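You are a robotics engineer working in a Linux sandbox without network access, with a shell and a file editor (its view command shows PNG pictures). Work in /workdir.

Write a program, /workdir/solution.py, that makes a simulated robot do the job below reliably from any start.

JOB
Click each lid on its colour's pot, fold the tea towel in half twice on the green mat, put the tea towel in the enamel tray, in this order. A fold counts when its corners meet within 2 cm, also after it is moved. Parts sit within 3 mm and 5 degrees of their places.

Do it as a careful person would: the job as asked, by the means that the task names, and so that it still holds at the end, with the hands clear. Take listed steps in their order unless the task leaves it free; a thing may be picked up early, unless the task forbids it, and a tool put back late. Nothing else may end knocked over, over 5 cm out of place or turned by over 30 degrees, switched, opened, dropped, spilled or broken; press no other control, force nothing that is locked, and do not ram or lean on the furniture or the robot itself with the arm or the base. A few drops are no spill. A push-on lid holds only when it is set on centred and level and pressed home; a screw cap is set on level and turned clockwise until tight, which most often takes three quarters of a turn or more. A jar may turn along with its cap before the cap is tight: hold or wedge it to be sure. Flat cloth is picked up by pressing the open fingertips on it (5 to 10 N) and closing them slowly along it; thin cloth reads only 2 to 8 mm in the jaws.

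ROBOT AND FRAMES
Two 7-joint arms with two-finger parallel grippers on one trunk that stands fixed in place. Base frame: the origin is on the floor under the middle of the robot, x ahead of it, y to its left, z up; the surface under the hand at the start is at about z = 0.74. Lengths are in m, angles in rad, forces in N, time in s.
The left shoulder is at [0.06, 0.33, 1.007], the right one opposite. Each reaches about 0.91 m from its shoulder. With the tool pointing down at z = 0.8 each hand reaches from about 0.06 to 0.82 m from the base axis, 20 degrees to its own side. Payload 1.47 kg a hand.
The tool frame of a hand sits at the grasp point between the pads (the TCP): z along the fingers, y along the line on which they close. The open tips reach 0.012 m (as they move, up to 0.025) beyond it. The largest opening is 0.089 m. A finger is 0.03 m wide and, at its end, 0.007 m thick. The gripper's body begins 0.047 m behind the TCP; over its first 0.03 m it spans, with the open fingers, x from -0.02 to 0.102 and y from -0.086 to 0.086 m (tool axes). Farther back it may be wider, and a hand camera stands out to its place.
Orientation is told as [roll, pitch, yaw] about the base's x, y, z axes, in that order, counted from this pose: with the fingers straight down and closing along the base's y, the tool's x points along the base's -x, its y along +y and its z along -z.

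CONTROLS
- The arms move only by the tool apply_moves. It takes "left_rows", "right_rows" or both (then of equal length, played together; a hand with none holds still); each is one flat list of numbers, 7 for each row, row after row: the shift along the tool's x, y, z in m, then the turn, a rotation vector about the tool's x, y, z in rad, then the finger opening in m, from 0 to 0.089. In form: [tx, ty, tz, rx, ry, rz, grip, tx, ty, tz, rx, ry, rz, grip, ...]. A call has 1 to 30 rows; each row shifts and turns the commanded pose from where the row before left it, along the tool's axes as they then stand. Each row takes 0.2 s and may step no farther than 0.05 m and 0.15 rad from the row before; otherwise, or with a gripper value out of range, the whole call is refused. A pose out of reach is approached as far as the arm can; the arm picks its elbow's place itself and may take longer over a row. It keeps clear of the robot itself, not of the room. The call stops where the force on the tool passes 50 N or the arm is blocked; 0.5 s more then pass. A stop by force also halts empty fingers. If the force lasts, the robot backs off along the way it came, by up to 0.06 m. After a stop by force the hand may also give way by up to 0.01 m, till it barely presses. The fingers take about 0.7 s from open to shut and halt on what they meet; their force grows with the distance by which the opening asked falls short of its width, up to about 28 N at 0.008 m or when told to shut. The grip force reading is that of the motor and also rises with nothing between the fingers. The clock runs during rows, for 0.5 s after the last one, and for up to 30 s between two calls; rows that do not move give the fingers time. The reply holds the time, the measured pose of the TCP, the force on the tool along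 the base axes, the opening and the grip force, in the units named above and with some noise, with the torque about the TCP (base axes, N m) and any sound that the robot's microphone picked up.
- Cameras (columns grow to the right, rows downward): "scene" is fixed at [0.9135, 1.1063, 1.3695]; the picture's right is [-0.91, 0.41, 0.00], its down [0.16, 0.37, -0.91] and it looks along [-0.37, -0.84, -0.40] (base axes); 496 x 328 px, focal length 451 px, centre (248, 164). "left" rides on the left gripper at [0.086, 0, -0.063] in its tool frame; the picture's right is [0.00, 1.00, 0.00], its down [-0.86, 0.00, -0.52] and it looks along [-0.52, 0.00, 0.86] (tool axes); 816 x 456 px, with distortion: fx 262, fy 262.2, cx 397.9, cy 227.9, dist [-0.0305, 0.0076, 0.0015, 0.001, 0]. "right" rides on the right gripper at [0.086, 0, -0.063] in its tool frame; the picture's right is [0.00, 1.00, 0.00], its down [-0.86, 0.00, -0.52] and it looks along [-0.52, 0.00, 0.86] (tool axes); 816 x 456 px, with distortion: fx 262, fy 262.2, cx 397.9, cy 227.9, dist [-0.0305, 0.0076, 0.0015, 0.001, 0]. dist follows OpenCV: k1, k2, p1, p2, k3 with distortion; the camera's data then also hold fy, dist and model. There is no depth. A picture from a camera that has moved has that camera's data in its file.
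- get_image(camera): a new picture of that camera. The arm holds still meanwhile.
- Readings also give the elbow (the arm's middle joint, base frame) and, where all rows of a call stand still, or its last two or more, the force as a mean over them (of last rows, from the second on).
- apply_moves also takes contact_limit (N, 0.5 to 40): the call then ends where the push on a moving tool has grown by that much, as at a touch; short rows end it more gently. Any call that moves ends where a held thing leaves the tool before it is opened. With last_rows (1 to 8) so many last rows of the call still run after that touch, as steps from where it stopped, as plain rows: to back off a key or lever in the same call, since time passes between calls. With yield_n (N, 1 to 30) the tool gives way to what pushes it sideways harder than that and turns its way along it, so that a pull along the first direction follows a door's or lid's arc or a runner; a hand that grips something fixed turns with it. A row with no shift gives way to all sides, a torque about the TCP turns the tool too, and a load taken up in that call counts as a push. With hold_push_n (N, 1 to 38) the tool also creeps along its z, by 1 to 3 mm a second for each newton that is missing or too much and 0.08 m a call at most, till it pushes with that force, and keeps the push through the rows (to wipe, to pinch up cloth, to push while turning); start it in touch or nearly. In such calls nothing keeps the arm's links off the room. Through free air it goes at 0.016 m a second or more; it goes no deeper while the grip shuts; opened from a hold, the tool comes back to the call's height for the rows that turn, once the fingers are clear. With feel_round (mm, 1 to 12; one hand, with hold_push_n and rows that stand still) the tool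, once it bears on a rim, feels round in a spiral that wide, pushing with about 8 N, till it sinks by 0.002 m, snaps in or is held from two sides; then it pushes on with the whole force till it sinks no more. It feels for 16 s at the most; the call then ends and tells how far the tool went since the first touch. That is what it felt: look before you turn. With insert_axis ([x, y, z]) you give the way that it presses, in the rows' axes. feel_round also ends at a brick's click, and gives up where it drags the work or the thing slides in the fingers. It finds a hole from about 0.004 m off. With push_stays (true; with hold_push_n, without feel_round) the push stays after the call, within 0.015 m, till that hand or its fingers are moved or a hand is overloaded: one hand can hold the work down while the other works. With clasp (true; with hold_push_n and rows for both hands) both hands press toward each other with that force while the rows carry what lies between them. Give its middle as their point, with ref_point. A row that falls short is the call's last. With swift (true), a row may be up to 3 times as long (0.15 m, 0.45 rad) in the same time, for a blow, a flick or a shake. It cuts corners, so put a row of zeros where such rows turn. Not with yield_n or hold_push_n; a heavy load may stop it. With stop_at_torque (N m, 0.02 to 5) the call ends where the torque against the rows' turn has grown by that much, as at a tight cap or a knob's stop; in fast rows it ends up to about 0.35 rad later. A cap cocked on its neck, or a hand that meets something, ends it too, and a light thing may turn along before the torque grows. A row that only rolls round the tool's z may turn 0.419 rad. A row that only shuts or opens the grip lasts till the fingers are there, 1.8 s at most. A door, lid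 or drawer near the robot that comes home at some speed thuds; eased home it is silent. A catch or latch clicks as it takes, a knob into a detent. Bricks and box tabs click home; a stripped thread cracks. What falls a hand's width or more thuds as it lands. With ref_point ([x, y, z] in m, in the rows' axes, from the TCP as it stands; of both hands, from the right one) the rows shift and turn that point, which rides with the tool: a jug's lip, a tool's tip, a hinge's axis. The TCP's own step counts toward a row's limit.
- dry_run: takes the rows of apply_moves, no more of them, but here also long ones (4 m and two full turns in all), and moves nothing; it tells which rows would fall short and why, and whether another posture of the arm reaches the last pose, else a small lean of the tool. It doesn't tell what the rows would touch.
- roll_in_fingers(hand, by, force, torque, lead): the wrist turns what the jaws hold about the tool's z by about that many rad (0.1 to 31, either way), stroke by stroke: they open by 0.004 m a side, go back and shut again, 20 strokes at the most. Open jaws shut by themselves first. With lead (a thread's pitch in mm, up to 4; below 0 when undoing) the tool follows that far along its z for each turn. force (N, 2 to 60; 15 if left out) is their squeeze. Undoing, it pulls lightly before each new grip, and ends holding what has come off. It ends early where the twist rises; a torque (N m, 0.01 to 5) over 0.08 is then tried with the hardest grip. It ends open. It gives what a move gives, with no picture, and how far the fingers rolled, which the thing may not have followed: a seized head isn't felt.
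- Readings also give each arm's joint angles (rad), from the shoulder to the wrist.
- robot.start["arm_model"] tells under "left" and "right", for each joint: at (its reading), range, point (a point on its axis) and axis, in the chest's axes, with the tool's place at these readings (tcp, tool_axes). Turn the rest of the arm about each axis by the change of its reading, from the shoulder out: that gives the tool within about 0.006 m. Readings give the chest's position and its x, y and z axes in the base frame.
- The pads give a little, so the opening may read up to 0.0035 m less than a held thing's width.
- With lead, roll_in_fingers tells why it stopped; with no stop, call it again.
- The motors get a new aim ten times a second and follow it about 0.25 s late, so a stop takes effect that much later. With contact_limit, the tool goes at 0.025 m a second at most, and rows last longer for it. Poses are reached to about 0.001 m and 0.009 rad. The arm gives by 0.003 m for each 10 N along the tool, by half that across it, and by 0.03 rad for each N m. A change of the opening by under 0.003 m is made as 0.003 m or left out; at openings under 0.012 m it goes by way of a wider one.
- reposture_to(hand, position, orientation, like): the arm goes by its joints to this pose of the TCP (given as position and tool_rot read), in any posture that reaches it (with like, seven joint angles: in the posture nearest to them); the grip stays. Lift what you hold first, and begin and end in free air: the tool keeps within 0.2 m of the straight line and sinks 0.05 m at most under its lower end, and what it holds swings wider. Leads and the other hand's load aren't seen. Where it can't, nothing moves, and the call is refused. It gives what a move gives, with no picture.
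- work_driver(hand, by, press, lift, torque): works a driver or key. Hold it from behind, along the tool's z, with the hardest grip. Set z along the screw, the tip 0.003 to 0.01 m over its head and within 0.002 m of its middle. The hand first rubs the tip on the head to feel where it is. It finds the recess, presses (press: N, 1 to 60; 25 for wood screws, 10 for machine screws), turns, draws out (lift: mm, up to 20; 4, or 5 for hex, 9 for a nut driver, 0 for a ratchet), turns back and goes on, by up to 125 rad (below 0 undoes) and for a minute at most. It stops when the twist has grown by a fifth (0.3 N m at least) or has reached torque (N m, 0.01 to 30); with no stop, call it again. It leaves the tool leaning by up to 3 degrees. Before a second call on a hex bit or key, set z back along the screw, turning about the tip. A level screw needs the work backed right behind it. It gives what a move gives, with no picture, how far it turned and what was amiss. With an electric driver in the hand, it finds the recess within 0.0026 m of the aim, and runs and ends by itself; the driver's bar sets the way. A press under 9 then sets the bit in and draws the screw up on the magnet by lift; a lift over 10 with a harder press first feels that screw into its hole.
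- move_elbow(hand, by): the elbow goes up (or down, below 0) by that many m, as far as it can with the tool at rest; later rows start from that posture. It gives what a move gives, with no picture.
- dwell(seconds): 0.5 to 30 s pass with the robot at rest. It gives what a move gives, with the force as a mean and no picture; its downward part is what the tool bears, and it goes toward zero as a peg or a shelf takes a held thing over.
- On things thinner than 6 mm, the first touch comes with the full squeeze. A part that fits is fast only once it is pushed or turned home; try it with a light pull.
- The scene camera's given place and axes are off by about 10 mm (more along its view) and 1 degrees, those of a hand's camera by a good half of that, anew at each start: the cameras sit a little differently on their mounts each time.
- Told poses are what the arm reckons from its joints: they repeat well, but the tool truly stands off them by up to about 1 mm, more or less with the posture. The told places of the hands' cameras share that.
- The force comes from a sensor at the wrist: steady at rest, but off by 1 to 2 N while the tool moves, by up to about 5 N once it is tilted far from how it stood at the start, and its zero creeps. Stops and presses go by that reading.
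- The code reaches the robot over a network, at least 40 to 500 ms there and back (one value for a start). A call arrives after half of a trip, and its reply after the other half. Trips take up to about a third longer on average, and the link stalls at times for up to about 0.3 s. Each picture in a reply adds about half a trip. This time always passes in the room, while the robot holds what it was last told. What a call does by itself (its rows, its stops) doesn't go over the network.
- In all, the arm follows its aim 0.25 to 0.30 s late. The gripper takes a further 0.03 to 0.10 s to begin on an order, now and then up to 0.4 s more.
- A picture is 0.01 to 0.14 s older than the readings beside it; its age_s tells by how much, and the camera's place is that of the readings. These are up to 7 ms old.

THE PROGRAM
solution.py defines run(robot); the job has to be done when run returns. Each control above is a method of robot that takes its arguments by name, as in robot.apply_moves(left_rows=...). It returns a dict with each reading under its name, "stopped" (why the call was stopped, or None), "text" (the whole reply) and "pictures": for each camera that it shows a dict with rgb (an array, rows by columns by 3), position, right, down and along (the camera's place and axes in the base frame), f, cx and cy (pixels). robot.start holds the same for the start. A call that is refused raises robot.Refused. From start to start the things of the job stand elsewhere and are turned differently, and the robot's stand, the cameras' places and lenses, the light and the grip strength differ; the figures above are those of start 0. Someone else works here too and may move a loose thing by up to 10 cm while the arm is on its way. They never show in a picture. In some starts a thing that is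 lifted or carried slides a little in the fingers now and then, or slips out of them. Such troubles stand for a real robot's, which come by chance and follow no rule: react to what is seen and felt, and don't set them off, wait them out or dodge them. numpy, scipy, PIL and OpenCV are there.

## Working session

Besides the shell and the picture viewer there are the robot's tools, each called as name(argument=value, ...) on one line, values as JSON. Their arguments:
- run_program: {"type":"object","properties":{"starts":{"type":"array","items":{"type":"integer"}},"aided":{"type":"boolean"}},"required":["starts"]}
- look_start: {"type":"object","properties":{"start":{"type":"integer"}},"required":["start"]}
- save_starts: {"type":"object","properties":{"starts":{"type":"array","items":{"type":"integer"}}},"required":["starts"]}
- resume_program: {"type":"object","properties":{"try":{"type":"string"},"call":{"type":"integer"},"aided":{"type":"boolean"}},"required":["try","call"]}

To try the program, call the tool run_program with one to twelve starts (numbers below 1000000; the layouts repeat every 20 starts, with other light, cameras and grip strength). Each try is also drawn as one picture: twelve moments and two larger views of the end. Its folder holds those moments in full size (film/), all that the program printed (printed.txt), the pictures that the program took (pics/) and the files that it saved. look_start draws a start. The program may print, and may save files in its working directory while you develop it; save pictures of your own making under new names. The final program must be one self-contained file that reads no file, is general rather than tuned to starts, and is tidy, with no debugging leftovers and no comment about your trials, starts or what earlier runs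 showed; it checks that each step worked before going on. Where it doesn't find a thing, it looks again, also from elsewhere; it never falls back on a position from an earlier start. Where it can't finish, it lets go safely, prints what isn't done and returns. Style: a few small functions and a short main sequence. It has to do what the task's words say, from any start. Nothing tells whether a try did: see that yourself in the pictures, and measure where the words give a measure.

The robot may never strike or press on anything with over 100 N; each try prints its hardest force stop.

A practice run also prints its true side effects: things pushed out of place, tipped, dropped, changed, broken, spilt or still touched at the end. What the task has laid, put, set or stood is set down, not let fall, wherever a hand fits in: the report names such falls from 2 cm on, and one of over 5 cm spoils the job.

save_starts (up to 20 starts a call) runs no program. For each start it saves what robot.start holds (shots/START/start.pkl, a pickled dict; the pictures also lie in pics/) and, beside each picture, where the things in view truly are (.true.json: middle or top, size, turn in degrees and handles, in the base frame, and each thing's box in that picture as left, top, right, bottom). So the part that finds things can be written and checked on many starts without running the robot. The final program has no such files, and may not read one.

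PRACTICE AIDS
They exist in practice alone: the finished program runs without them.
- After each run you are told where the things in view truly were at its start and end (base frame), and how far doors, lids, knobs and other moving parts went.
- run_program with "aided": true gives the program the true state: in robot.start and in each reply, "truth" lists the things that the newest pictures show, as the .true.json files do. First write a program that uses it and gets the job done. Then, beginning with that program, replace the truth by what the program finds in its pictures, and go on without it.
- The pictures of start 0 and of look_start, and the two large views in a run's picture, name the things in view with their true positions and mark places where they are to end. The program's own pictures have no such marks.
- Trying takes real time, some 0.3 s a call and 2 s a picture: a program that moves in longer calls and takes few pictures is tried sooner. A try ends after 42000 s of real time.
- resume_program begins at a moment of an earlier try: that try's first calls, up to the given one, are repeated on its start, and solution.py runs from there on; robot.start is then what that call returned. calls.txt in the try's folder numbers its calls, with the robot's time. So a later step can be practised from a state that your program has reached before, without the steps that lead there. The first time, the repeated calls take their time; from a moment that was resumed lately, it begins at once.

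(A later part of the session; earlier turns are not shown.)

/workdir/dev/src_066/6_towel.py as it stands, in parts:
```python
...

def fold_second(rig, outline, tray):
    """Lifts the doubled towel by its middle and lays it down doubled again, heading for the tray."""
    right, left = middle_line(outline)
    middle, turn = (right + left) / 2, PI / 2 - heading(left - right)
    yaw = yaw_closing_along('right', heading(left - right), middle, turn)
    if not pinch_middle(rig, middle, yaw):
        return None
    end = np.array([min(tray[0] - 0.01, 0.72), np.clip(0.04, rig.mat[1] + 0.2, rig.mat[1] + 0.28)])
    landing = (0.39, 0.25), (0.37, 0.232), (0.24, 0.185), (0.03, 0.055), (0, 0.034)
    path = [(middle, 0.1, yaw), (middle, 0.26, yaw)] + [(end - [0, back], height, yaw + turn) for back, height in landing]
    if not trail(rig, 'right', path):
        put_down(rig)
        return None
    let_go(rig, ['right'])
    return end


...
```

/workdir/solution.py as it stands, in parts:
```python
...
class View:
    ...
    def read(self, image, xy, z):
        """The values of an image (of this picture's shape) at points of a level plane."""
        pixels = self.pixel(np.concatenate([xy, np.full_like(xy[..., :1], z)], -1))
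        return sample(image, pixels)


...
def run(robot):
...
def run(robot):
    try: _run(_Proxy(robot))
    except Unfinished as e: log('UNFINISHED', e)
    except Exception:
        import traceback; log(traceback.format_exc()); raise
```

```bash
cd /workdir; cat dev/m_a.py dev/wrap.py dev/mk.sh dev/xmk.sh dev/x_base.py dev/p0.py; ls runs | tail -80 | tr '\n' ' '
```

```text
Y = np.array([0, 1.0]); ORDER = [0, 1, 2, 3]
def C4(rig): return np.array([x for x in rig.last['truth'] if x['name'] == 'tea towel'][0]['own_corners'])[ORDER]
def mm(v): return np.round(1e3 * np.asarray(v)).astype(int).tolist()
def worst(rig):
    C = C4(rig); return max(norm(a - b) for a in C for b in C)
def st(rig, tag):
    C = C4(rig); p = (rig.pose('left') + rig.pose('right')) / 2
    log('L', tag, 'back', mm(p[1] - C[:, 1]), 'side', mm(C[:, 0] - p[0]), 'below', mm(p[2] - C[:, 2]), 'max', mm(worst(rig)), 'at', mm(C[0, :2]), 'gaps', [float(rig.gap(h)) for h in HANDS])
def rel(rig, tag):
    C = C4(rig); m = C.mean(0)
    log('L', tag, 'along', mm((m - C)[:, 1]), 'side', mm((C - m)[:, 0]), 'z', mm(C[:, 2] - 0.74), 'max', mm(worst(rig)), 'at', mm(m[:2]), 'gap', rig.gap('left'))
def park(rig, hand): rig.go({hand: [at(hand, (0.35, 0.47 * SIDE[hand]), 1.05, SIDE[hand] * PI)]}, swift=True)
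def landings(rig, W, along):
    origin = np.array([max(W[0], 0.49), min(-0.21, rig.mat[1] + 0.07) + (0.02 if W[0] > 0.55 else 0)]); log('L origin', origin)
    P = lambda s, h, lat=0: astride(origin + [lat, s], Y, h)
    def go(*way, step): return go_both(rig, *[P(*w) for w in way], step=step)
    def A(): return C4(rig)[:, 1] - origin[1]
    def skew():
        C = C4(rig); return np.clip(C[:2, 0].mean() - C[2:, 0].mean(), -0.03, 0.03)
    go_both(rig, astride(W, along, 0.09), astride((W + origin - 0.03 * Y) / 2, along, 0.19)); st(rig, 'lifted')
    paths = {'plant': [(-0.035, 0.25), (-0.03, 0.232), (0, 0.222), (0.018, 0.195)], 'slant': [(-0.02, 0.25), (0.03, 0.205), (0.045, 0.18)]}
    skews = []
    plan = [('plant', ''), ('slant', ''), ('plant', 'steer'), ('slant', 'steer'), ('plant', 'ff'), ('slant', 'ff'), ('slant', 'knock'), ('plant', 'knock')] + [('slant', 'ff'), ('plant', 'ff')]
    for n, (name, how) in enumerate(plan):
        tag = '%d %s %s' % (n, name, how); path = paths[name]
        if n: go((0.06, 0.17), step=0.045)
        go(path[0], step=0.04); rig.play({h: [[0] * 6 + [rig.grip[h]]] * 4 for h in HANDS}); st(rig, tag + ' hang')
        if not rig.holds(*HANDS): return False
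        if n < 2: rig.view('left')
        go(*path[1:], step=0.012); st(rig, tag + ' touch'); rig.view('left')
        if n < 2: rig.view('right')
        b = np.clip(A()[:2].mean(), -0.06, 0.05); lat = np.mean(skews[:4]) if how == 'ff' else 0
        go((max(b + 0.055, path[-1][0] + 0.02), 0.153, lat), (b + 0.127, 0.118, lat), step=0.02); st(rig, tag + ' pre'); rig.view('left')
        s = b + 0.127; s = s + np.clip(A()[:2].mean() + 0.003 - A()[3], 0, 0.03)
        if how == 'steer': lat = skew()
        if how != 'ff': skews.append(skew())
        if how == 'knock':
            go((s + 0.015, 0.118), step=0.012); st(rig, tag + ' over'); rig.view('left'); rig.view('right')
            b = np.clip(A()[:2].mean(), -0.06, 0.05); s += 0.015 + np.clip(b + 0.003 - A()[3], -0.04, 0.02); lat = skew()
            go((b + 0.06, 0.17, lat / 2), (b + 0.025, 0.2, lat), step=0.025); st(rig, tag + ' up')
            go((b + 0.03, 0.183, lat), (b + 0.055, 0.153, lat), (s, 0.118, lat), step=0.02)
        else:
            go((s, 0.118, lat), step=0.012)
        st(rig, tag + ' MID lat %d' % (1e3 * lat)); rig.view('left')
        if n < 4: rig.view('right')
        go((s + 0.017, 0.07, lat), (s + 0.026, 0.04, lat), step=0.02); st(rig, tag + ' DOWN')
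        if n >= 7 and (worst(rig) < 0.013 or n == len(plan) - 1): break
    rig.view('left')
    rig.fingers(HANDS, [0.028]); go((s + 0.026, 0.085, lat), step=0.015); st(rig, 'released')
    go_both(rig, astride(origin + [lat, s], Y, 0.17, 0.12), swift=True); rig.view('left'); rig.view('right')
    return True
def carry_test(rig):
    look_at_mat(rig); park(rig, 'right'); rel(rig, 'packet')
    c = C4(rig).mean(0)[:2]
    look_down(rig, c + [0.06, 0.05], 0.22); look_down(rig, c + [0.03, 0.03], 0.2, PI)
    found = find_tray(look_down(rig, rig.mat + [0.05, 0.49], 0.36)); log('L tray', found, rig.mat + [0.05, 0.49])
    tray = found[0] if found else rig.mat + [0.05, 0.49]
    target = np.array([tray[0], rig.mat[1] + 0.22]); K = c + [0.078, 0.145]; shift = (target - K) / 2
    spot = c + [0.108, 0.095]; pose = touching('left', spot, TABLE + 0.03, PI, shift)
    come_down(rig, {'left': pose}, 0.085)
    n = int(norm(shift) / 0.008) + 1; step = np.r_[shift / n, 0] @ tool_axes(pose[3], pose[4:])
    rig.play({'left': [[0.0002 * (-1) ** k, 0, 0, 0, 0, 0, 0.085] for k in range(5)]}, hold_push_n=4); rel(rig, 'pressed')
    rig.play({'left': [[*step, 0, 0, 0, 0.085]] * n}, hold_push_n=4); rel(rig, 'SLID %s' % mm(shift))
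    rig.go({'left': [rig.pose('left') + [0, 0, 0.06, 0, 0, 0]]}); rel(rig, 'off')
    c = C4(rig).mean(0)[:2]; v = look_down(rig, c + [0.06, 0.05], 0.22)
    outline = towel_outline(v, c + [0.08, 0.1], np.array([0.15, 0.18]), TABLE + 0.004, rig.mat); along = long_axis(outline); log('L along', along)
    K = c + 0.145 * along - 0.078 * across(along); yaw = heading(along) + PI / 2
    lean = max((needed_lean('left', p, 0.84, towards(yaw)) for p in (K, target, tray)), key=norm); edge = 0.015 * lean / max(norm(lean), 0.1); log('L lean', lean)
    H = lambda xy, h, yaw=PI: at('left', xy + edge, TABLE + h + 0.015 * np.sin(norm(lean)), yaw, lean)
    def go(*way, step, **kw): return rig.go({'left': [H(*w) for w in way]}, step=step, **kw)
    come_down(rig, {'left': H(K, 0.033, yaw)}, 0.064); gather(rig, ['left'], 0.064, 0); rel(rig, 'shut'); rig.view('left')
    go((K, 0.04, yaw), (target, 0.04), step=0.015); rel(rig, 'LOW %s' % mm(target - K)); rig.view('left')
    go((target + 0.01 * Y, 0.06), (target + 0.06 * Y, 0.1), step=0.025); rel(rig, 'lift'); rig.view('left')
    F = 0.013
    go((tray - 0.1 * Y, 0.1), (tray + 0.035 * Y, F + 0.07), step=0.03); rel(rig, 'in'); rig.view('left')
    go((tray + 0.035 * Y, F + 0.058), (tray + 0.01 * Y, F + 0.036), (tray + 0.03 * Y, F + 0.034), step=0.012); rel(rig, 'down')
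    widen(rig, {'left': -Y}, 0.064, 3.5); rel(rig, 'OFF')
    look_down(rig, tray - [0.03, 0.06], 0.22); look_down(rig, tray, 0.3, PI)
def run(robot):
    rig = Rig(robot); survey(rig); tangled = False
    for attempt in range(2):
        outline = spread(rig, tangled); tangled = True; s = as_sheet(outline); log('L FLAT', round(s.length, 4), mm(s.widths))
        if not fold_first(rig, outline): continue
        for k in range(3):
            outline, view = look_at_mat(rig); s = as_sheet(outline); log('L STRIP', round(s.length, 4), mm(s.widths))
            if s.widths.max() > 0.185 or abs(s.length - LONG) > 0.03: break
            right, left = middle_line(outline); along = unit(left - right); W = (left + right) / 2 - 0.0145 * along
            ORDER[:] = range(4); C = C4(rig); i = np.argsort(-C[:, 1]); B, T = i[:2], i[2:]
            ORDER[:] = [*B[np.argsort(-C[B, 2])], *T[np.argsort(C[T, 2])]]; C = C4(rig)
            log('L W', mm(W), 'way', heading(along), 'order', ORDER, 'along', mm((C[:, :2] - W) @ along), 'side', mm((W - C[:, :2]) @ across(along)), 'z', mm(C[:, 2] - 0.74))
            go_both(rig, astride(W, towards(heading(along) - 0.4), 0.18, 0.135), astride(W, along, 0.08), swift=True, grip=0.076)
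            rig.view('left'); rig.view('right')
            go_both(rig, astride(W, along, 0.027), step=0.03)
            gather(rig, HANDS, 0.076, 0.006); st(rig, 'shut')
            if all(0.003 < rig.gap(h) < 0.008 for h in HANDS) or k == 2:
                if landings(rig, W, along): carry_test(rig)
                return
            widen(rig, dict.fromkeys(HANDS, np.zeros(2)), 0.08)
            go_both(rig, astride(W, along, 0.16, 0.135), swift=True)


# ======== development wrapper
import pickle as _pickle, time as _time
_LOG = open('log.txt', 'w'); LIDLOG = [False]
def log(*a): print(*a, file=_LOG, flush=True)
def _short(v):
    if isinstance(v, np.ndarray): return str(v.round(4).tolist()) if v.size < 13 else '<%s>' % (v.shape,)
    if isinstance(v, (float, np.floating)): return '%.4f' % v
    if isinstance(v, dict): return '{' + ', '.join('%s: %s' % (k, _short(x)) for k, x in v.items()) + '}'
    if isinstance(v, (list, tuple)): return '(' + ', '.join(map(_short, v[:8])) + ')'
    if isinstance(v, (Rig, View)): return type(v).__name__
    return str(v)
def _towel(r):
    T = [x for x in r.get('truth') or [] if x['name'] == 'tea towel']
    if not T: return ''
    C = np.array(T[0]['own_corners'])
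    return 'D%s Z%s' % ([int(1e3 * norm(C[i] - C[j])) for i, j in ((0, 3), (1, 2), (0, 1), (2, 3), (0, 2), (1, 3))], [int(round(1e3 * (z - 0.74))) for z in C[:, 2]])
class _Proxy:
    def __init__(s, robot): s._r = robot; s.start = robot.start; s.Refused = robot.Refused; s.n = 0; s.k = 0; s.rig = None
    def __getattr__(s, name):
        f = getattr(s._r, name)
        def call(**kw):
            t = _time.time(); r = f(**kw); s.k += 1
            if name == 'get_image':
                s.n += 1; _pickle.dump(r, open('shot%03d_%s.pkl' % (s.n, kw['camera']), 'wb'))
                T = [x for x in r.get('truth') or [] if x['name'] == 'tea towel']; extra = ''
                if T:
                    C = np.array(T[0]['own_corners'])
                    extra = '%s open %.2f d %s' % (C.tolist(), T[0]['lies_open'], [int(1e3 * norm(C[i] - C[j])) for i, j in ((0, 3), (1, 2), (0, 1), (2, 3), (0, 2), (1, 3))])
                if LIDLOG[0]: extra = ' '.join('%s t%d' % (x['centre'], x['tilt']) for x in sorted(r.get('truth') or [], key=lambda x: x.get('centre', [0, 0])[1]) if x['name'] in ('pot lid', 'finger paint set'))
                log('  #%d shot%03d_%s' % (s.k, s.n, kw['camera']), extra)
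            else:
                hs = [h for h in HANDS if h + '_rows' in kw or kw.get('hand') == h]
                log('  #%d t=%.1f real %.0f' % (s.k, r['time_s'], _time.time() - t), *['%s %s %s F%s gap %.4f %s' % (h[0], r[h + '_position'], np.round(r[h + '_tool_rot'], 2).tolist(), r[h + '_wrist_force'], r[h + '_finger_gap'], r[h + '_gripper_force']) for h in hs],
                    {k: v for k, v in kw.items() if 'rows' not in k and k != 'swift'} or '', r['stopped'] or '', *[l for l in r['text'].split('\n') if 'heard' in l or 'short' in l or 'felt' in l or 'feel' in l], '' if LIDLOG[0] else _towel(r))
            return r
        return call
def _trace(name):
    f = globals()[name]
    def g(*a, **kw):
        log('>', name, ', '.join(_short(x) for x in a if not isinstance(x, (Rig, View))))
        r = f(*a, **kw)
        log('<', name, _short(r))
        if name == 'true_up': log('mount', a[0].mount['left'].round(4))
        if name == 'calibrate': log('cast', a[0].cast); log('mat', np.r_[a[0].mount['left'], a[0].mount['right'], a[0].mat].round(4))
        return r
    globals()[name] = g
for _n in TRACE: _trace(_n)
_run = run
def run(robot):
    try: _run(_Proxy(robot))
    except Unfinished as e: log('UNFINISHED', e)
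    except Exception:
        import traceback; log(traceback.format_exc()); raise
#!/bin/bash
# usage: mk.sh main.py "traced names"
cd /workdir; { cat src/[0-6]_*.py; cat $1; echo "TRACE = '$2'.split()"; cat dev/wrap.py; } > solution.py; python3 -m pyflakes solution.py 2>/dev/null; python3 -c "import ast;ast.parse(open('/workdir/solution.py').read())"
#!/bin/bash
cd /workdir; cat dev/x_base.py $1 > /tmp/x_main.py; dev/mk.sh /tmp/x_main.py "$2"
import re as _re, os as _os
def boot(robot, rundir):
    L = open('/workdir/runs/%s/log.txt' % rundir).read(); x = np.array(_re.findall(r'\nmat \[([^\]]*)\]', L)[-1].split(), float)
    rig = Rig(robot); rig.mount = {'left': x[:6], 'right': x[6:12]}; rig.mat = x[12:14]
    m = _re.findall(r"\ncast .*?\[(.*?)\].*?\[(.*?)\]", L)
    rig.cast = dict(zip(HANDS, [np.array(c.split(','), float) for c in m[-1]])) if m else {'left': np.array([0.04, -0.02]), 'right': np.array([0.0, 0.0])}
    for h in HANDS: rig.grip[h] = 0 if rig.gap(h) < 0.013 else rig.gap(h)
    return rig
def corners(rig, tag, hand='right'):
    T = [x for x in rig.last.get('truth') or [] if x['name'] == 'tea towel']
    if T:
        C = np.array(T[0]['own_corners']); p = rig.pose(hand)
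        log('C', tag, np.round(1e3 * (C - [p[0], p[1], 0.74])).astype(int).tolist(), 'max', int(1e3 * max(norm(a - b) for a in C for b in C)))
def variant(n):
    for k in range(n):
        try: _os.mkdir('/workdir/dev/lock/%d' % k); return k
        except FileExistsError: pass
    return n - 1
def wait(rig, hand, n=5):
    rig.play({hand: [[0] * 6 + [rig.grip[hand]]] * n})
def true_corners(rig):
    return np.array([x for x in rig.last['truth'] if x['name'] == 'tea towel'][0]['own_corners'])
def narrow(rig, hand, start, end, force, bias=np.zeros(2), n=8):
    pose = rig.pose(hand)
    gaps = np.r_[[start] * 3, np.linspace(start, end, n + 1)[1:], end]
    path = np.c_[np.outer(gaps / 2, bias), -0.0115 * (gaps / 0.085) ** 3] @ tool_axes(pose[3], pose[4:])
    path[1::2, 0] += 0.0002
    rig.grip[hand] = end
    rig.play({hand: np.c_[np.diff(path, axis=0), np.zeros((len(gaps) - 1, 3)), gaps[1:]]}, hold_push_n=force)
def square_up(rig, hand, tip, inward, depth, ends, floor=TABLE, force=4):
    yaw = yaw_closing_along(hand, heading(across(inward)), tip)
    come_down(rig, {hand: touching(hand, tip + (depth - 0.015) * inward, floor + 0.018, yaw)}, 0.085)
    gap = 0.085
    for end in ends:
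        narrow(rig, hand, gap, end, force, n=max(2, int((gap - end) / 0.005))); gap = end; corners(rig, 'narrowed %.3f' % end, hand)
    rig.go({hand: [rig.pose(hand) + [0, 0, 0.002, 0, 0, 0], rig.pose(hand) + [0, 0, 0.05, 0, 0, 0]]}, grip=gap + 0.008)
    corners(rig, 'squared', hand)
def slide(rig, hand, xy, yaw, shift, floor=TABLE, force=4, opening=0.06):
    come_down(rig, {hand: touching(hand, xy, floor + 0.03, yaw)}, opening)
    pose = rig.pose(hand); n = int(norm(shift) / 0.003) + 1
    step = np.r_[shift / n, 0] @ tool_axes(pose[3], pose[4:])
    rig.play({hand: [[0.0002 * (-1) ** k, 0, 0, 0, 0, 0, opening] for k in range(4)] + [[*step, 0, 0, 0, opening]] * n}, hold_push_n=force)
    corners(rig, 'slid', hand)
    rig.go({hand: [rig.pose(hand) + [0, 0, 0.05, 0, 0, 0]]}); corners(rig, 'lifted', hand)
def fence(rig, hand, edge, inward, ends, floor=TABLE, force=5):
    """edge: point on the protruding end; the outer finger lands on it, the inner one stays."""
    yaw = yaw_closing_along(hand, heading(inward), edge)
    come_down(rig, {hand: touching(hand, edge + (0.0425 + 0.004) * inward, floor + 0.021, yaw)}, 0.085)
    gap = 0.085
    for end in ends:
        narrow(rig, hand, gap, end, force, bias=-inward, n=max(2, int((gap - end) / 0.005))); gap = end; corners(rig, 'fence %.3f' % end, hand)
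    rig.go({hand: [rig.pose(hand) + [0, 0, 0.05, 0, 0, 0]]}, step=0.02)
    corners(rig, 'fenced', hand)
def park(rig, hand):
    rig.go({hand: [at(hand, (0.35, 0.47 * SIDE[hand]), 1.05, SIDE[hand] * PI)]}, swift=True)
def sweep(rig, hand, outward, gaps, force):
    """Pressed finger move; the finger on the outward side moves, the other stays."""
    pose, gaps = rig.pose(hand), np.asarray(gaps, float)
    real = np.maximum(gaps, 0.005)
    path = np.c_[np.outer(real / 2, outward), -0.0115 * (real / 0.085) ** 3] @ tool_axes(pose[3], pose[4:])
    path[1::2, 0] += 0.0002
    rig.grip[hand] = gaps[-1]
    rig.play({hand: np.c_[np.diff(path, axis=0), np.zeros((len(gaps) - 1, 3)), gaps[1:]]}, hold_push_n=force)
def grab_end(rig, hand, edge, outward, floor, depth=0.06, force=7):
    opening = depth + 0.008
    yaw = yaw_closing_along(hand, heading(outward), edge)
    come_down(rig, {hand: touching(hand, edge + (opening / 2 - depth) * outward, floor + 0.029, yaw)}, opening)
    sweep(rig, hand, outward, [opening] * 4 + list(np.linspace(opening, 0.014, 11)[1:]) + [0] * 4, force)
    return yaw
def drop_end(rig, hand, outward, opening=0.075, force=6):
    sweep(rig, hand, outward, [0] * 4 + list(np.linspace(0.014, opening, 10)) + [opening], force)
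    corners(rig, 'stroked', hand)
    rig.go({hand: [rig.pose(hand) + [0, 0, 0.04, 0, 0, 0]]})
def pair(centre, way, span, z, leans):
    """way: heading of the strip; left takes the near side"""
    side = across(towards(way)); out = {}
    for hand, lean in zip(HANDS, leans):
        s = SIDE[hand] * side
        out[hand] = at(hand, centre + s * (span / 2 - 0.015), z + 0.015 * np.sin(lean), way - PI / 2 - (PI if hand == 'right' else 0), -s * lean)
    return out
def both(rig, *poses, **kw):
    return rig.go({h: [p[h] for p in poses] for h in HANDS}, **kw)
def close_pressed(rig, hands, start, end, force, settle=3):
    n = max(2, int(round((start - end) / 0.005)))
    gaps = np.r_[[start] * settle, np.linspace(start, end, n + 1)[1:], end]
    rig.grip.update(dict.fromkeys(hands, end))
    rig.play(dict.fromkeys(hands, [[0.0002 * (-1) ** k, 0, 0, 0, 0, 0, g] for k, g in enumerate(gaps)]), hold_push_n=force)
def lengths(rig, tag, d):
    C = true_corners(rig)[[0, 3, 2, 1]]; T = [x for x in rig.last['truth'] if x['name'] == 'tea towel'][0]
    log('L', tag, 'along', np.round(-1e3 * (C[:, :2] - C[0, :2]) @ d).tolist(), 'side', np.round(1e3 * (C[:, :2] - C[0, :2]) @ across(d)).tolist(), 'z', np.round(1e3 * (C[:, 2] - 0.74)).tolist(),
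        'max', int(1e3 * max(norm(a - b) for a in C for b in C)), 'top', T['top_z'], 'c0', C[0, :2])
def jog(rig, hand, stop, d, travel, floor=TABLE, tilt=0.08, force=5, hold=0.015):
    opening = travel + hold
    pose = touching(hand, stop + d * opening / 2, floor + 0.032, yaw_closing_along(hand, heading(d), stop))
    pose[4:] += tilt * d; pose[:2] -= 0.024 * tilt * d
    come_down(rig, {hand: pose}, opening)
    sweep(rig, hand, d, [opening] * 5 + list(np.linspace(opening, hold, int(travel / 0.004) + 2)[1:]) + [hold] * 2, force); lengths(rig, 'jogged', d); rig.view(hand)
    rig.go({hand: [rig.pose(hand) + [0, 0, 0.05, 0, 0, 0]]}); lengths(rig, 'lifted', d)
def push_end(rig, hand, start, d, travels, floor, force=4):
    yaw = yaw_closing_along(hand, heading(d), start)
    come_down(rig, {hand: touching(hand, start - 0.007 * d, floor + 0.028, yaw)}, 0.0)
    pose = rig.pose(hand); axes = tool_axes(pose[3], pose[4:])
    for k, travel in enumerate(travels):
        n = int(travel / 0.003) + 1; step = np.r_[d * travel / n, 0] @ axes
        rig.play({hand: [[0.0002 * (-1) ** j, 0, 0, 0, 0, 0, 0] for j in range(4 if k == 0 else 0)] + [[*step, 0, 0, 0, 0]] * n}, hold_push_n=force)
        lengths(rig, 'pushed', d); rig.view(hand)
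    rig.go({hand: [rig.nudged(hand, *(-0.004 * d), 0.003), rig.nudged(hand, *(-0.004 * d), 0.05)]}); lengths(rig, 'off', d)
def tips_at(point, yaw, lean):
    return np.r_[point - 0.024 * tool_axes(yaw, lean)[:, 2], yaw, lean]
def hung(rig, tag, d, hand='left'):
    C = true_corners(rig)[[0, 3, 2, 1]]; p = rig.pose(hand)
    log('H', tag, 'below', np.round(1e3 * (p[2] - C[:, 2])).tolist(), 'ahead', np.round(1e3 * (C[:, :2] - p[:2]) @ d).tolist(), 'side', np.round(1e3 * (C[:, :2] - p[:2]) @ across(d)).tolist(), 'max', int(1e3 * max(norm(a - b) for a in C for b in C)))
    return p[2] - C[:, 2]
def hold_at(hand, origin, d, floor, yaw, lean=np.zeros(2)):
    return lambda s, h: at(hand, origin + s * d, floor + h, yaw, lean)
def knock(rig, hand, P, d, h1, back, tag, verbose=False, look=True):
    rig.go({hand: [P(-0.085, h1 + 0.035)]}, step=0.04)
    rig.go({hand: [P(-0.075, h1 + 0.02), P(0.0, h1 - 0.012), P(0.03, h1)]}, step=0.02); hung(rig, tag + ' trail', d, hand)
    if verbose: rig.view(hand)
    rig.go({hand: [P(0.03 - back, h1)]}, step=0.012); hung(rig, tag + ' back', d, hand)
    rig.go({hand: [P(0.03 - back, h1 - 0.022)]}, step=0.012); lengths(rig, tag + ' touch', d)
    rig.go({hand: [P(0.03 - back + 0.03, 0.155), P(0.03 - back + 0.09, 0.1)]}, step=0.025); lengths(rig, tag + ' mid', d); hung(rig, tag + ' mid', d, hand)
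    if look: rig.view(hand)
    C = true_corners(rig); return max(norm(a - b) for a in C for b in C)
def spread_now(rig):
    C = true_corners(rig); return max(norm(a - b) for a in C for b in C)
def knock2(rig, P, d, h1, back, tag):
    both(rig, P(-0.07, h1 + 0.03), step=0.04)
    both(rig, P(-0.065, h1 + 0.016), P(0.0, h1 - 0.012), P(0.03, h1), step=0.02); hung(rig, tag + ' trail', d); lengths(rig, tag + ' trail', d)
    both(rig, P(0.03 - back, h1), step=0.012); hung(rig, tag + ' back', d)
    both(rig, P(0.03 - back, h1 - 0.022), step=0.012); lengths(rig, tag + ' touch', d)
    both(rig, P(0.03 - back + 0.025, 0.155), P(0.03 - back + 0.08, 0.1), step=0.025); lengths(rig, tag + ' mid', d); hung(rig, tag + ' mid', d)
    rig.view('left'); return spread_now(rig)
def along_now(rig, origin, d):
    return (true_corners(rig)[[0, 3, 2, 1], :2] - origin) @ d
def land(rig, P, origin, d, tag, start=-0.07, rounds=1):
    def go(*way, step): rig.go({'left': [P(*w) for w in way]}, step=step)
    go((start, 0.255), step=0.045); wait(rig, 'left', 1); Ls = hung(rig, tag + ' hang', d); lengths(rig, tag + ' hang', d)
    if Ls.max() > 0.25: return False
    k = Ls[:2].min() - 0.218
    go((start + 0.005, 0.236 + k), (start + 0.1, 0.19 + k), (0.16, 0.11 + k), step=0.025); lengths(rig, tag + ' flat', d); hung(rig, tag + ' flat', d); rig.view('left')
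    s = 0.16; A = along_now(rig, origin, d); b = A[0]; s -= A[3] - b - 0.005
    for _ in range(rounds):
        go((b + 0.07, 0.165 + k), (b + 0.005, 0.205 + k), step=0.025); lengths(rig, tag + ' up', d)
        go((b - 0.025, 0.207 + k), step=0.015); lengths(rig, tag + ' back', d); hung(rig, tag + ' back', d)
        go((b - 0.005, 0.183 + k), (b + 0.045, 0.145 + k), (s, 0.11 + k), step=0.02); lengths(rig, tag + ' mid', d); hung(rig, tag + ' mid', d); rig.view('left')
    go((s + 0.018, 0.07 + k), (s + 0.028, 0.042), step=0.02); lengths(rig, tag + ' down', d); hung(rig, tag + ' down', d); rig.view('left')
    return True
def state(rig, tag, d, hand='left'):
    C = true_corners(rig)[[0, 3, 2, 1]]; p = rig.pose(hand); r = lambda v: np.round(1e3 * v).astype(int).tolist()
    log('L', tag, 'back', r((p[:2] - C[:, :2]) @ d), 'side', r((C[:, :2] - p[:2]) @ across(d)), 'below', r(p[2] - C[:, 2]), 'max', int(1e3 * max(norm(a - b) for a in C for b in C)), 'gap', rig.gap(hand), rig.last[hand + '_gripper_force'])
    return p[2] - C[:, 2]
def land2(rig, P, origin, d, tag, how, hand='left', look=True):
    def go(*way, step): rig.go({hand: [P(*w) for w in way]}, step=step)
    go((-0.06, 0.262), step=0.045); wait(rig, hand, 1); Ls = state(rig, tag + ' hang', d, hand)
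    if Ls.max() > 0.258: return None
    L = Ls[0]; k = L - 0.229; reach = 0.118 + (Ls[3] - 0.195 - k)
    if how == 'flat':
        go((-0.055, L + 0.015), (0.03, L - 0.03), (0.15, 0.12 + k), step=0.025); state(rig, tag + ' flat', d, hand)
        if look: rig.view(hand)
        A = along_now(rig, origin, d); b = A[0]; s = 0.15 - (A[3] - A[:2].mean() - 0.004)
        go((b + 0.07, 0.176 + k), (b + 0.005, 0.218 + k), step=0.025); state(rig, tag + ' up', d, hand)
        go((b + 0.012, 0.19 + k), (b + 0.045, 0.156 + k), (s, 0.12 + k), step=0.02)
    else:
        go((-0.055, L + 0.015), (0.0, L - 0.022), step=0.02); state(rig, tag + ' trail', d, hand)
        A = along_now(rig, origin, d); b = A[:2].mean(); s = b + reach + 0.004
        go((b + 0.02, L - 0.02), (b + 0.025, 0.19 + k), step=0.012); state(rig, tag + ' touch', d, hand)
        go((b + 0.05, 0.156 + k), (s, 0.12 + k), step=0.02)
    state(rig, tag + ' MID', d, hand)
    if look: rig.view(hand)
    return s, k
def land3(rig, P, origin, d, tag, how):
    def go(*way, step): both(rig, *[P(*w) for w in way], step=step)
    go((-0.05, 0.245), step=0.045); Ls = state(rig, tag + ' hang', d)
    if Ls.max() > 0.25: return None
    L = Ls[0] - 0.003; k = L - 0.229; reach = 0.118 + (Ls[3] - 0.003 - 0.195 - k)
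    if how == 'flat':
        go((-0.045, L + 0.012), (0.03, L - 0.03), (0.15, 0.12 + k), step=0.025); state(rig, tag + ' flat', d); rig.view('left')
        A = along_now(rig, origin, d); b = A[:2].mean(); s = 0.15 - (A[3] - b - 0.004)
        go((b + 0.07, 0.176 + k), (b + 0.008, 0.216 + k), step=0.025); state(rig, tag + ' up', d)
        go((b + 0.014, 0.19 + k), (b + 0.045, 0.156 + k), (s, 0.12 + k), step=0.02)
    else:
        go((-0.045, L + 0.012), (0.0, L - 0.022), step=0.02); state(rig, tag + ' trail', d)
        A = along_now(rig, origin, d); b = A[:2].mean(); s = b + reach + 0.004
        go((b + 0.01, L - 0.014), (b + 0.016, 0.19 + k), step=0.012); state(rig, tag + ' touch', d)
        go((b + 0.05, 0.156 + k), (s, 0.12 + k), step=0.02)
    state(rig, tag + ' MID', d); rig.view('left')
    return s, k
def rel(rig, tag, d, hand='left'):
    C = true_corners(rig)[[0, 3, 2, 1]]; r = lambda v: np.round(1e3 * v).astype(int).tolist(); m = C.mean(0)
    log('L', tag, 'along', r((m - C)[:, :2] @ d), 'side', r((C - m)[:, :2] @ across(d)), 'z', r(C[:, 2] - 0.74), 'max', int(1e3 * max(norm(a - b) for a in C for b in C)), 'at', r(m[:2]), 'gap', rig.gap(hand), rig.last[hand + '_gripper_force'])
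def carry_p(rig, K, Y=np.array([0, 1.0]), Z=np.zeros(2)):
    def go(*way, step): rig.go({'left': [at('left', (x, y), TABLE + h, PI, Z) for x, y, h in way]}, step=step)
    go((K[0], K[1], 0.06), (K[0], K[1] + 0.04, 0.13), step=0.03); rel(rig, 'lift', Y); rig.view('left')
    go((K[0], K[1] + 0.1, 0.2), (0.48, K[1] + 0.2, 0.25), (0.5, 0.36, 0.25), step=0.045); rel(rig, 'hang', Y); rig.view('left')
    F = 0.013
    go((0.5, 0.36, F + 0.19), (0.5, 0.34, F + 0.16), (0.5, 0.27, F + 0.1), (0.5, 0.215, F + 0.068), step=0.025); rel(rig, 'trail', Y); rig.view('left')
    go((0.5, 0.22, F + 0.052), (0.5, 0.245, F + 0.034), (0.5, 0.228, F + 0.033), step=0.012); rel(rig, 'down', Y); rig.view('left')
    sweep(rig, 'left', -Y, [0] * 3 + list(np.linspace(0.016, 0.072, 11)) + [0.072], 5); rel(rig, 'widened', Y); rig.view('left')
    rig.go({'left': [rig.pose('left') + [0, 0, 0.04, 0, 0, 0]]}); rel(rig, 'OFF', Y)
    rig.go({'left': [camera_over((0.47, 0.22), 0.25, PI)]}, grip=OPEN, swift=True); rig.view('left')
exec(open('/workdir/dev/l0.py').read())
import re
from v import sheet
def rig_of(rundir):
    L = open('/workdir/runs/%s/log.txt' % rundir).read(); x = np.array(re.findall(r'\nmat \[([^\]]*)\]', L)[-1].split(), float)
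    m = re.findall(r"\ncast .*?\[(.*?)\].*?\[(.*?)\]", L)
    cast = dict(zip(HANDS, [np.array(c.split(','), float) for c in m[-1]])) if m else {'left': np.array([0.04, -0.02]), 'right': np.array([0.0, 0.0])}
    return {'left': x[:6], 'right': x[6:12]}, cast, x[12:14]
def shot(d, n, base=None):
    f = glob.glob('/workdir/runs/%s/shot%03d_*.pkl' % (d, n))[0]; h = f.split('_')[-1][:-4]
    r = pickle.load(open(f, 'rb')); mount, cast, mat = rig_of(base or d)
    T = [x for x in r.get('truth') or [] if x['name'] == 'tea towel']
    return View(r['pictures'][h], mount[h], cast[h]), (np.array(T[0]['own_corners']) if T else None)
def plan(view, centre, half, z, cell=0.0005, marks=()):
    cells = grid(np.array(centre) - half, np.array(centre) + half, cell)
    im = view.read(view.rgb, cells, z)[::-1, ::-1, ::-1].clip(0, 255).astype(np.uint8).copy()
    for p, col in marks:
        i = (np.array(centre) + half - p[:2]) / cell
        cv2.circle(im, (int(round(i[1])), int(round(i[0]))), 2, col, -1)
    return im
COL = [(0, 0, 255), (255, 0, 0), (255, 255, 0), (255, 0, 255)]   # c0 red, c1 blue, c2 cyan, c3 magenta
008_start0 009_start0 010_start0 011_start0 012_start0 013_start0 014_start0 015_start0 016_start0 016_start1 016_start14 016_start17 016_start7 016_start9 017_start0 017_start1 017_start14 017_start17 017_start7 017_start9 018_start17 019_start17 020_start17 021_start17 022_start17 023_start17 024_start17 025_start17 026_start17 027_start17 028_start17 029_start17 030_start17 031_start17 032_start17 033_start17 034_start17 035_start17 036_start17 037_start17 038_start17 039_start17 040_start17 041_start17 042_start17 043_start17 044_start17 045_start17 046_start17 047_start17 048_start17 049_start17 050_start17 051_start17 052_start17 053_start17 054_start17 055_start17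 056_start17 057_start17 058_start17 059_start104 059_start109 059_start111 059_start112 059_start114 059_start117 060_start17 061_start17 062_start17 063_start17 064_start17 065_start17 066_start17 067_start121 067_start125 067_start126 067_start127 067_start129 067_start134 
```

```bash
cd /workdir/runs; for d in 0[1-6][0-9]_start17; do n=${d:0:3}; s=$(stat -c %y $d/solution.py | cut -c9-16); e=$(stat -c %y $d/log.txt 2>/dev/null| cut -c12-16); f=$(python3 - <<E
import re
t=open('$d/solution.py').read().split('# ======== development')[0]
i=t.rfind('def run(')
body=t[i:]
names=sorted(set(re.findall(r'\b([a-z_0-9]+)\(rig', body))-{'boot','corners','lengths','hung','state','rel','st','wait','park','look_at_mat','come_down','true_corners'})
print(' '.join(names))
E
); echo "$n $s-$e $f"; done
```

```text
016 31 08:03-08:56 carry fold_first fold_second shifted spread survey
017 31 09:04-09:41 carry fold_first fold_second spread survey
018 31 13:42-14:13 note pinch unpinch
019 31 14:29-14:36 let_go note pinch stretch
020 31 14:38-14:51 lay_out pinch_tips plough put_down
021 31 14:56-15:11 carry fold_first fold_second smoothed
022 31 16:13-16:26 squeeze
023 31 16:37-16:39 squeeze
024 31 16:40-16:44 squeeze
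025 31 16:45-16:48 squeeze
026 31 16:52-17:05 carry fold_second
027 31 17:32-18:01 camera_over let_go pinch pinch_middle trail
028 31 18:08-18:21 let_go narrow square_up trail
029 31 18:27-18:43 let_go pinch pinch_middle slide
030 31 18:50-19:08 fence let_go narrow pinch
031 31 19:35-19:43 drop_end grab_end
032 31 20:05-20:17 drop_end grab_end let_go
033 31 20:20-20:27 drop_end grab_end
034 31 20:29-20:30 dry log
035 31 20:31-20:41 both squeeze
036 31 20:45-20:56 both drop_end grab_end squeeze
037 31 21:00-21:06 both squeeze
038 01 01:32-02:17 both squeeze sweep
039 01 02:41-02:44 close_pressed
040 01 02:45-02:51 both close_pressed
041 01 02:56-03:04 apply_moves jog
042 01 03:07-03:11 jog squeeze widen
043 01 03:12-03:15 jog squeeze widen
044 01 03:20-03:28 both close_pressed
045 01 03:29-03:44 drop_end grab_end log
046 01 06:10-06:50 both close_pressed
047 01 07:57-09:01 close_pressed sweep
048 01 09:02-09:12 close_pressed sweep
049 01 09:18-09:31 push_end
050 01 09:32-09:44 push_end
051 01 09:49-10:05 close_pressed sweep
052 01 10:48-10:52 tuck
053 01 10:57-11:03 
054 01 11:06-11:08 
055 01 11:09-11:13 
056 01 11:15-11:16 
057 01 11:17-11:37 
058 01 11:46-11:50 sweep
060 01 13:05-13:47 close_pressed knock
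061 01 14:17-14:38 both close_pressed knock2
062 01 17:04-17:18 both close_pressed land
063 01 17:41-17:49 close_pressed land2
064 01 17:52-17:55 both close_pressed land3
065 01 17:58-18:04 carry_p close_pressed
066 01 18:21-18:27 close_pressed sweep
```

```bash
cd /workdir/runs; for n in 060 062 063 065 066; do echo "== $n"; grep -h '^L\|^H' ${n}_start17/log.txt | sed 's/\.0\b//g; s/, / /g' | grep -i 'hang\|mid\|down\|OFF\|shut\|lift\|trail\| in ' | cut -c1-150 | awk 'NR<=26'; done
```

```text
== 060
H hang below [232 232 231 197] ahead [11 -5 -16 -15] side [64 62 64 67] max 43
H 0.008 0.030 trail below [232 232 231 197] ahead [14 -3 -14 -14] side [61 60 63 67] max 45
L 0.008 0.030 mid along [0 6 20 22] side [0 -10 -10 -4] z [1 1 1 10] max 24 top 0.845 c0 [ 0.401 -0.185]
H 0.008 0.030 mid below [100 100 100 91] ahead [-115 -121 -135 -137] side [68 58 58 64] max 24
H hang below [227 227 230 195] ahead [3 -14 -22 -20] side [69 70 60 63] max 39
H 0.015 0.030 trail below [228 229 232 196] ahead [16 2 -12 -12] side [62 65 59 61] max 42
L 0.015 0.030 mid along [0 7 13 28] side [0 -6 -14 -8] z [1 1 1 1] max 29 top 0.844 c0 [ 0.396 -0.183]
H 0.015 0.030 mid below [99 99 99 99] ahead [-113 -120 -126 -141] side [73 67 59 65] max 29
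H hang below [228 228 230 195] ahead [-1 -6 -17 -19] side [69 68 60 64] max 37
H 0.008 0.042 trail below [227 227 230 195] ahead [15 5 -3 -9] side [66 67 61 64] max 40
L 0.008 0.042 mid along [0 4 7 46] side [0 -3 -9 -1] z [3 2 1 1] max 46 top 0.844 c0 [ 0.4   -0.182]
H 0.008 0.042 mid below [97 98 99 99] ahead [-99 -103 -106 -145] side [70 67 61 69] max 46
== 062
H mat hang below [229 238 207 195] ahead [16 3 -8 -12] side [63 51 60 49] max 46
L mat hang along [0 13 24 28] side [0 -12 -3 -14] z [25 16 47 59] max 46 top 1 c0 [ 0.4   -0.175]
L mat mid along [0 21 6 0] side [0 -18 -9 -8] z [1 1 1 4] max 27 top 0.866 c0 [ 0.389 -0.097]
H mat mid below [119 119 119 116] ahead [-122 -143 -128 -122] side [74 56 65 66] max 27
L mat down along [0 21 6 0] side [0 -18 -9 -8] z [1 1 1 4] max 27 top 0.791 c0 [ 0.389 -0.097]
H mat down below [43 43 43 40] ahead [-148 -169 -154 -148] side [75 57 66 67] max 27
L shut along [0 21 6 0] side [0 -19 -9 -8] z [1 1 1 4] max 28 top 0.79 c0 [ 0.39  -0.103]
H tray hang below [232 239 210 201] ahead [20 12 3 -0] side [57 46 44 42] max 40
L tray hang along [0 8 17 20] side [0 -11 -13 -15] z [35 28 57 66] max 40 top 1.014 c0 [0.436 0.11 ]
L tray mid along [0 21 17 14] side [0 -10 -17 -18] z [14 14 16 18] max 24 top 0.882 c0 [0.427 0.185]
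H tray mid below [121 121 119 117] ahead [-117 -138 -134 -131] side [66 56 49 48] max 24
L tray down along [0 22 18 14] side [0 -9 -16 -17] z [14 14 16 18] max 24 top 0.807 c0 [0.428 0.185]
H tray down below [41 41 39 37] ahead [-146 -168 -164 -160] side [66 57 50 49] max 24
== 063
L shut back [-200 -199 184 168] side [50 45 34 44] below [24 26 26 26] max 384 gap 0.0048 4.4
L 0 flat hang back [-30 -9 7 12] side [63 52 51 39] below [220 227 210 195] max 54 gap 0.0032 28
L 0 flat MID back [131 145 138 130] side [77 53 50 48] below [111 111 108 106] max 29 gap 0.0032 28.4
L 1 direct hang back [-18 -9 5 7] side [75 49 51 31] below [219 229 210 192] max 57 gap 0.0032 27.7
L 1 direct trail back [31 50 40 25] side [79 50 52 33] below [196 196 194 187] max 47 gap 0.0032 28
L 1 direct MID back [120 139 128 115] side [78 48 51 29] below [108 108 105 103] max 49 gap 0.0032 27.6
L 2 flat hang back [-9 -2 15 9] side [79 52 53 21] below [218 228 209 178] max 72 gap 0.0032 27.6
L 2 flat MID back [105 124 109 105] side [80 48 50 24] below [108 108 105 103] max 56 gap 0.0032 28
L 3 direct hang back [-4 3 16 11] side [80 52 53 20] below [218 229 209 177] max 74 gap 0.0032 27.3
L 3 direct trail back [30 53 42 14] side [82 49 50 20] below [195 195 194 176] max 66 gap 0.0032 28.3
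L 3 direct MID back [104 127 115 92] side [82 50 52 19] below [108 108 105 104] max 64 gap 0.0032 28.2
L down back [138 160 148 126] side [82 51 52 19] below [43 43 40 39] max 64 gap 0.0032 27.8
== 065
L shut along [-7 8 -5 4] side [12 4 -6 -9] z [1 1 4 3] max 23 at [395 -154] gap 0.0127 25
L lift along [0 -3 1 2] side [6 3 -5 -4] z [50 38 59 62] max 25 at [397 -89] gap 0.0115 22.9
L hang along [2 -1 -1 -1] side [6 0 -5 -1] z [169 157 182 188] max 31 at [439 333] gap 0.0115 22.7
L trail along [-24 -27 26 27] side [8 -1 -5 -3] z [14 14 14 18] max 54 at [436 224] gap 0.0115 22.5
L down along [-46 -49 43 50] side [10 3 -6 -7] z [14 14 14 14] max 99 at [438 222] gap 0.0115 23
L OFF along [-55 -57 52 59] side [9 1 -5 -5] z [14 14 14 14] max 116 at [436 212] gap 0.0725 0.2
== 066
L shut along [-8 9 -2 -1] side [10 6 -8 -8] z [1 1 4 5] max 19 at [378 -134] gap 0.0076 25.3
L lift along [-10 8 -1 2] side [10 7 -8 -9] z [1 1 4 5] max 22 at [382 -34] gap 0.006 21.2
L lift back [63 81 72 74] side [99 96 81 80] below [93 93 90 89] max 22 gap 0.006 21.2
L in along [-9 8 -1 3] side [11 10 -8 -11] z [14 14 17 18] max 25 at [408 219] gap 0.006 21.1
L in back [77 94 85 89] side [104 103 85 82] below [70 70 67 66] max 25 gap 0.006 21.1
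L down along [-8 8 -1 2] side [11 9 -9 -12] z [14 14 17 18] max 25 at [410 193] gap 0.006 21
L down back [97 113 104 107] side [102 100 82 79] below [36 36 33 32] max 25 gap 0.006 21
L OFF along [-9 8 -1 2] side [11 9 -9 -12] z [14 14 17 17] max 25 at [408 173] gap 0.0636 0.1
```

```bash
cd /workdir/runs; for d in 016_start* 017_start* 021_start17 026_start17; do echo "== $d"; grep -A40 '^> fold_second' $d/log.txt | grep -o '^[<>] \(fold_second\|carry\)\| d \[[^]]*\]' | tr '\n' ' ' | cut -c1-330; echo; done; python3 - <<E
t=open('026_start17/solution.py').read()
i=t.find('def fold_second'); j=t.find('# ======== dev')
print(t[i:j][:3500])
E
```

```text
== 016_start0

== 016_start1

== 016_start14

== 016_start17

== 016_start7

== 016_start9

== 017_start0
> fold_second < fold_second  d [36, 44, 42, 35, 11, 51] > carry < carry  d [28, 6, 30, 42, 29, 45] 

== 017_start1
> fold_second < fold_second 

== 017_start14
> fold_second < fold_second  d [67, 19, 12, 76, 9, 67] > carry < carry  d [54, 18, 17, 44, 15, 47] 

== 017_start17
> fold_second < fold_second  d [10, 33, 10, 36, 42, 9] > carry < carry  d [2, 50, 19, 36, 36, 20] 

== 017_start7

== 017_start9
> fold_second < fold_second  d [13, 27, 9, 39, 36, 15] > carry < carry  d [30, 6, 11, 28, 7, 22] 

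== 021_start17
> fold_second < fold_second  d [5, 10, 426, 432, 435, 423] > carry 

== 026_start17
> fold_second < fold_second  d [13, 17, 18, 26, 22, 29]  d [13, 17, 18, 26, 22, 29] > carry < carry  d [9, 71, 80, 22, 25, 85] 

def fold_second(rig, outline, tray):
    """Lifts the doubled towel by its middle and lays it down doubled again, heading for the tray."""
    right, left = middle_line(outline)
    middle, turn = (right + left) / 2, PI / 2 - heading(left - right)
    yaw = yaw_closing_along('right', heading(left - right), middle, turn)
    if not pinch_middle(rig, middle, yaw):
        return None
    end = np.array([min(tray[0] - 0.01, 0.72), np.clip(0.04, rig.mat[1] + 0.2, rig.mat[1] + 0.28)])
    landing = (0.39, 0.25), (0.37, 0.232), (0.24, 0.185), (0.03, 0.055), (0, 0.034)
    path = [(middle, 0.1, yaw), (middle, 0.26, yaw)] + [(end - [0, back], height, yaw + turn) for back, height in landing]
    if not trail(rig, 'right', path):
        put_down(rig)
        return None
    let_go(rig, ['right'])
    return end


def carry(rig, fold, tray):
    """Takes the folded towel by its fold and draws it into the tray."""
    come_down(rig, {'left': touching('left', fold, TABLE + 0.033, PI)}, 0.05)
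    rig.fingers(['left'], [0.04, 0.03, 0.02, 0.013, 0, 0])
    if not rig.holds('left') and not pinch(rig, {'left': (fold - [0, 0.003], PI)}, 0.055, 10):
        return False
    steps = (-0.16, 0.1), (0.04, 0.1), (0.085, 0.065), (0.11, 0.047)
    if not trail(rig, 'left', [(fold + [0, 0.01], 0.06, PI)] + [(tray + [0, y], height, PI) for y, height in steps]):
        return False
    let_go(rig, ['left'])
    return True


import re as _re, os as _os
def boot(robot, rundir):
    L = open('/workdir/runs/%s/log.txt' % rundir).read(); x = np.array(_re.findall(r'\nmat \[([^\]]*)\]', L)[-1].split(), float)
    rig = Rig(robot); rig.mount = {'left': x[:6], 'right': x[6:12]}; rig.mat = x[12:14]
    for h in HANDS: rig.grip[h] = 0 if rig.gap(h) < 0.013 else rig.gap(h)
    return rig
def run(robot):
    rig = boot(robot, '017_start17')
    view = rig.view('right'); outline = towel_outline(view, rig.mat, MAT_HALF + 0.1, TABLE + 0.003, rig.mat)
    tray = rig.mat + [0.05, 0.49]
    fold = fold_second(rig, outline, tray)
    if fold is None: return
    rig.view('right')
    outline, view = look_at_mat(rig); s = as_sheet(outline); log('PACKET', round(s.length, 4), s.widths.round(3).tolist())
    carry(rig, fold, tray)
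    rig.go({'left': [rig.nudged('left', z=0.1), camera_over(tray - [0.03, 0], 0.3, PI)]}, grip=OPEN, swift=True); rig.view('left')
TRACE = 'fold_second carry'.split()
```

```bash
cd /workdir/runs; for n in 031 032 033 036 045; do echo "== $n"; grep -h '^C \|^L ' ${n}_start17/log.txt | sed 's/\.0\b//g; s/, / /g' | cut -c1-120 | awk 'NR<=14'; done
```

```text
== 031
C grabbed [[-44 42 1] [-77 -376 1] [-71 -382 1] [-52 32 1]] max 424
C hang [[-49 40 414] [-59 11 24] [-42 18 3] [-58 28 418]] max 415
C half [[-44 42 168] [-37 185 1] [-47 281 2] [-51 33 168]] max 298
C landed [[-57 32 27] [-73 11 1] [-85 110 3] [-61 16 31]] max 100
C stroked [[-61 7 28] [-72 -18 1] [-99 80 4] [-61 -11 29]] max 101
C released [[-61 6 28] [-72 -19 1] [-99 79 4] [-61 -12 29]] max 101
== 032
C grabbed [[-37 -55 1] [-28 -1 9] [-33 -26 3] [-33 -56 2]] max 55
C lifted [[-34 -57 1] [-28 -1 19] [-35 -20 1] [-30 -58 2]] max 59
C pulled [[-37 -30 1] [-28 -1 19] [-34 -22 3] [-33 -32 2]] max 35
C stroked [[-37 -9 1] [-28 -2 7] [-29 -36 1] [-33 -10 3]] max 34
C released [[-36 -9 1] [-28 -2 7] [-28 -37 1] [-32 -10 2]] max 35
== 033
C grabbed [[-78 -165 1] [-78 -138 5] [-69 -172 2] [-75 -166 2]] max 35
C over [[-80 -155 1] [-79 -126 5] [-70 -160 3] [-77 -156 2]] max 35
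C in [[-76 -175 14] [-81 -136 18] [-71 -172 17] [-75 -170 16]] max 39
C stroked [[-77 -196 14] [-82 -157 18] [-72 -193 17] [-76 -192 16]] max 39
C released [[-76 -197 14] [-81 -158 18] [-71 -194 17] [-75 -193 16]] max 39
== 036
C pinched [[-127 204 3] [-122 -182 2] [-113 -193 1] [-123 200 1]] max 397
C hang [[-116 16 52] [-125 -2 72] [-99 -23 50] [-105 -11 47]] max 42
C land [[-196 -116 1] [-183 -124 3] [-157 -161 2] [-169 -155 1]] max 59
C released [[-204 -136 1] [-191 -144 3] [-166 -181 2] [-177 -175 1]] max 58
== 045
L start along [0 3 -4 -13] side [0 -1 -8 -7] z [1 2 4 5] max 17 top 0.77 c0 [ 0.352 -0.181]
L grabbed along [0 3 -3 -13] side [0 -1 -9 -7] z [1 2 4 5] max 17 top 0.781 c0 [ 0.352 -0.185]
L way0 along [0 3 -5 -21] side [0 -1 -10 -16] z [1 2 4 6] max 28 top 0.802 c0 [ 0.36  -0.179]
L way1 along [0 1 -10 -26] side [0 -2 -8 -8] z [1 2 4 6] max 27 top 0.837 c0 [ 0.42  -0.057]
L way2 along [0 -10 -22 -38] side [0 2 -4 -3] z [1 3 4 6] max 38 top 0.837 c0 [0.43  0.002]
L way3 along [0 -14 -29 -47] side [0 0 -5 -3] z [24 17 17 18] max 47 top 0.832 c0 [0.427 0.124]
L way4 along [0 -17 -32 -49] side [0 0 -3 -1] z [14 16 17 18] max 49 top 0.805 c0 [0.432 0.149]
C stroked [[-70 -214 14] [-69 -164 18] [-66 -181 17] [-70 -196 16]] max 50
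L dropped along [0 -17 -33 -50] side [0 0 -4 -1] z [14 16 17 18] max 50 top 0.784 c0 [0.432 0.148]
```

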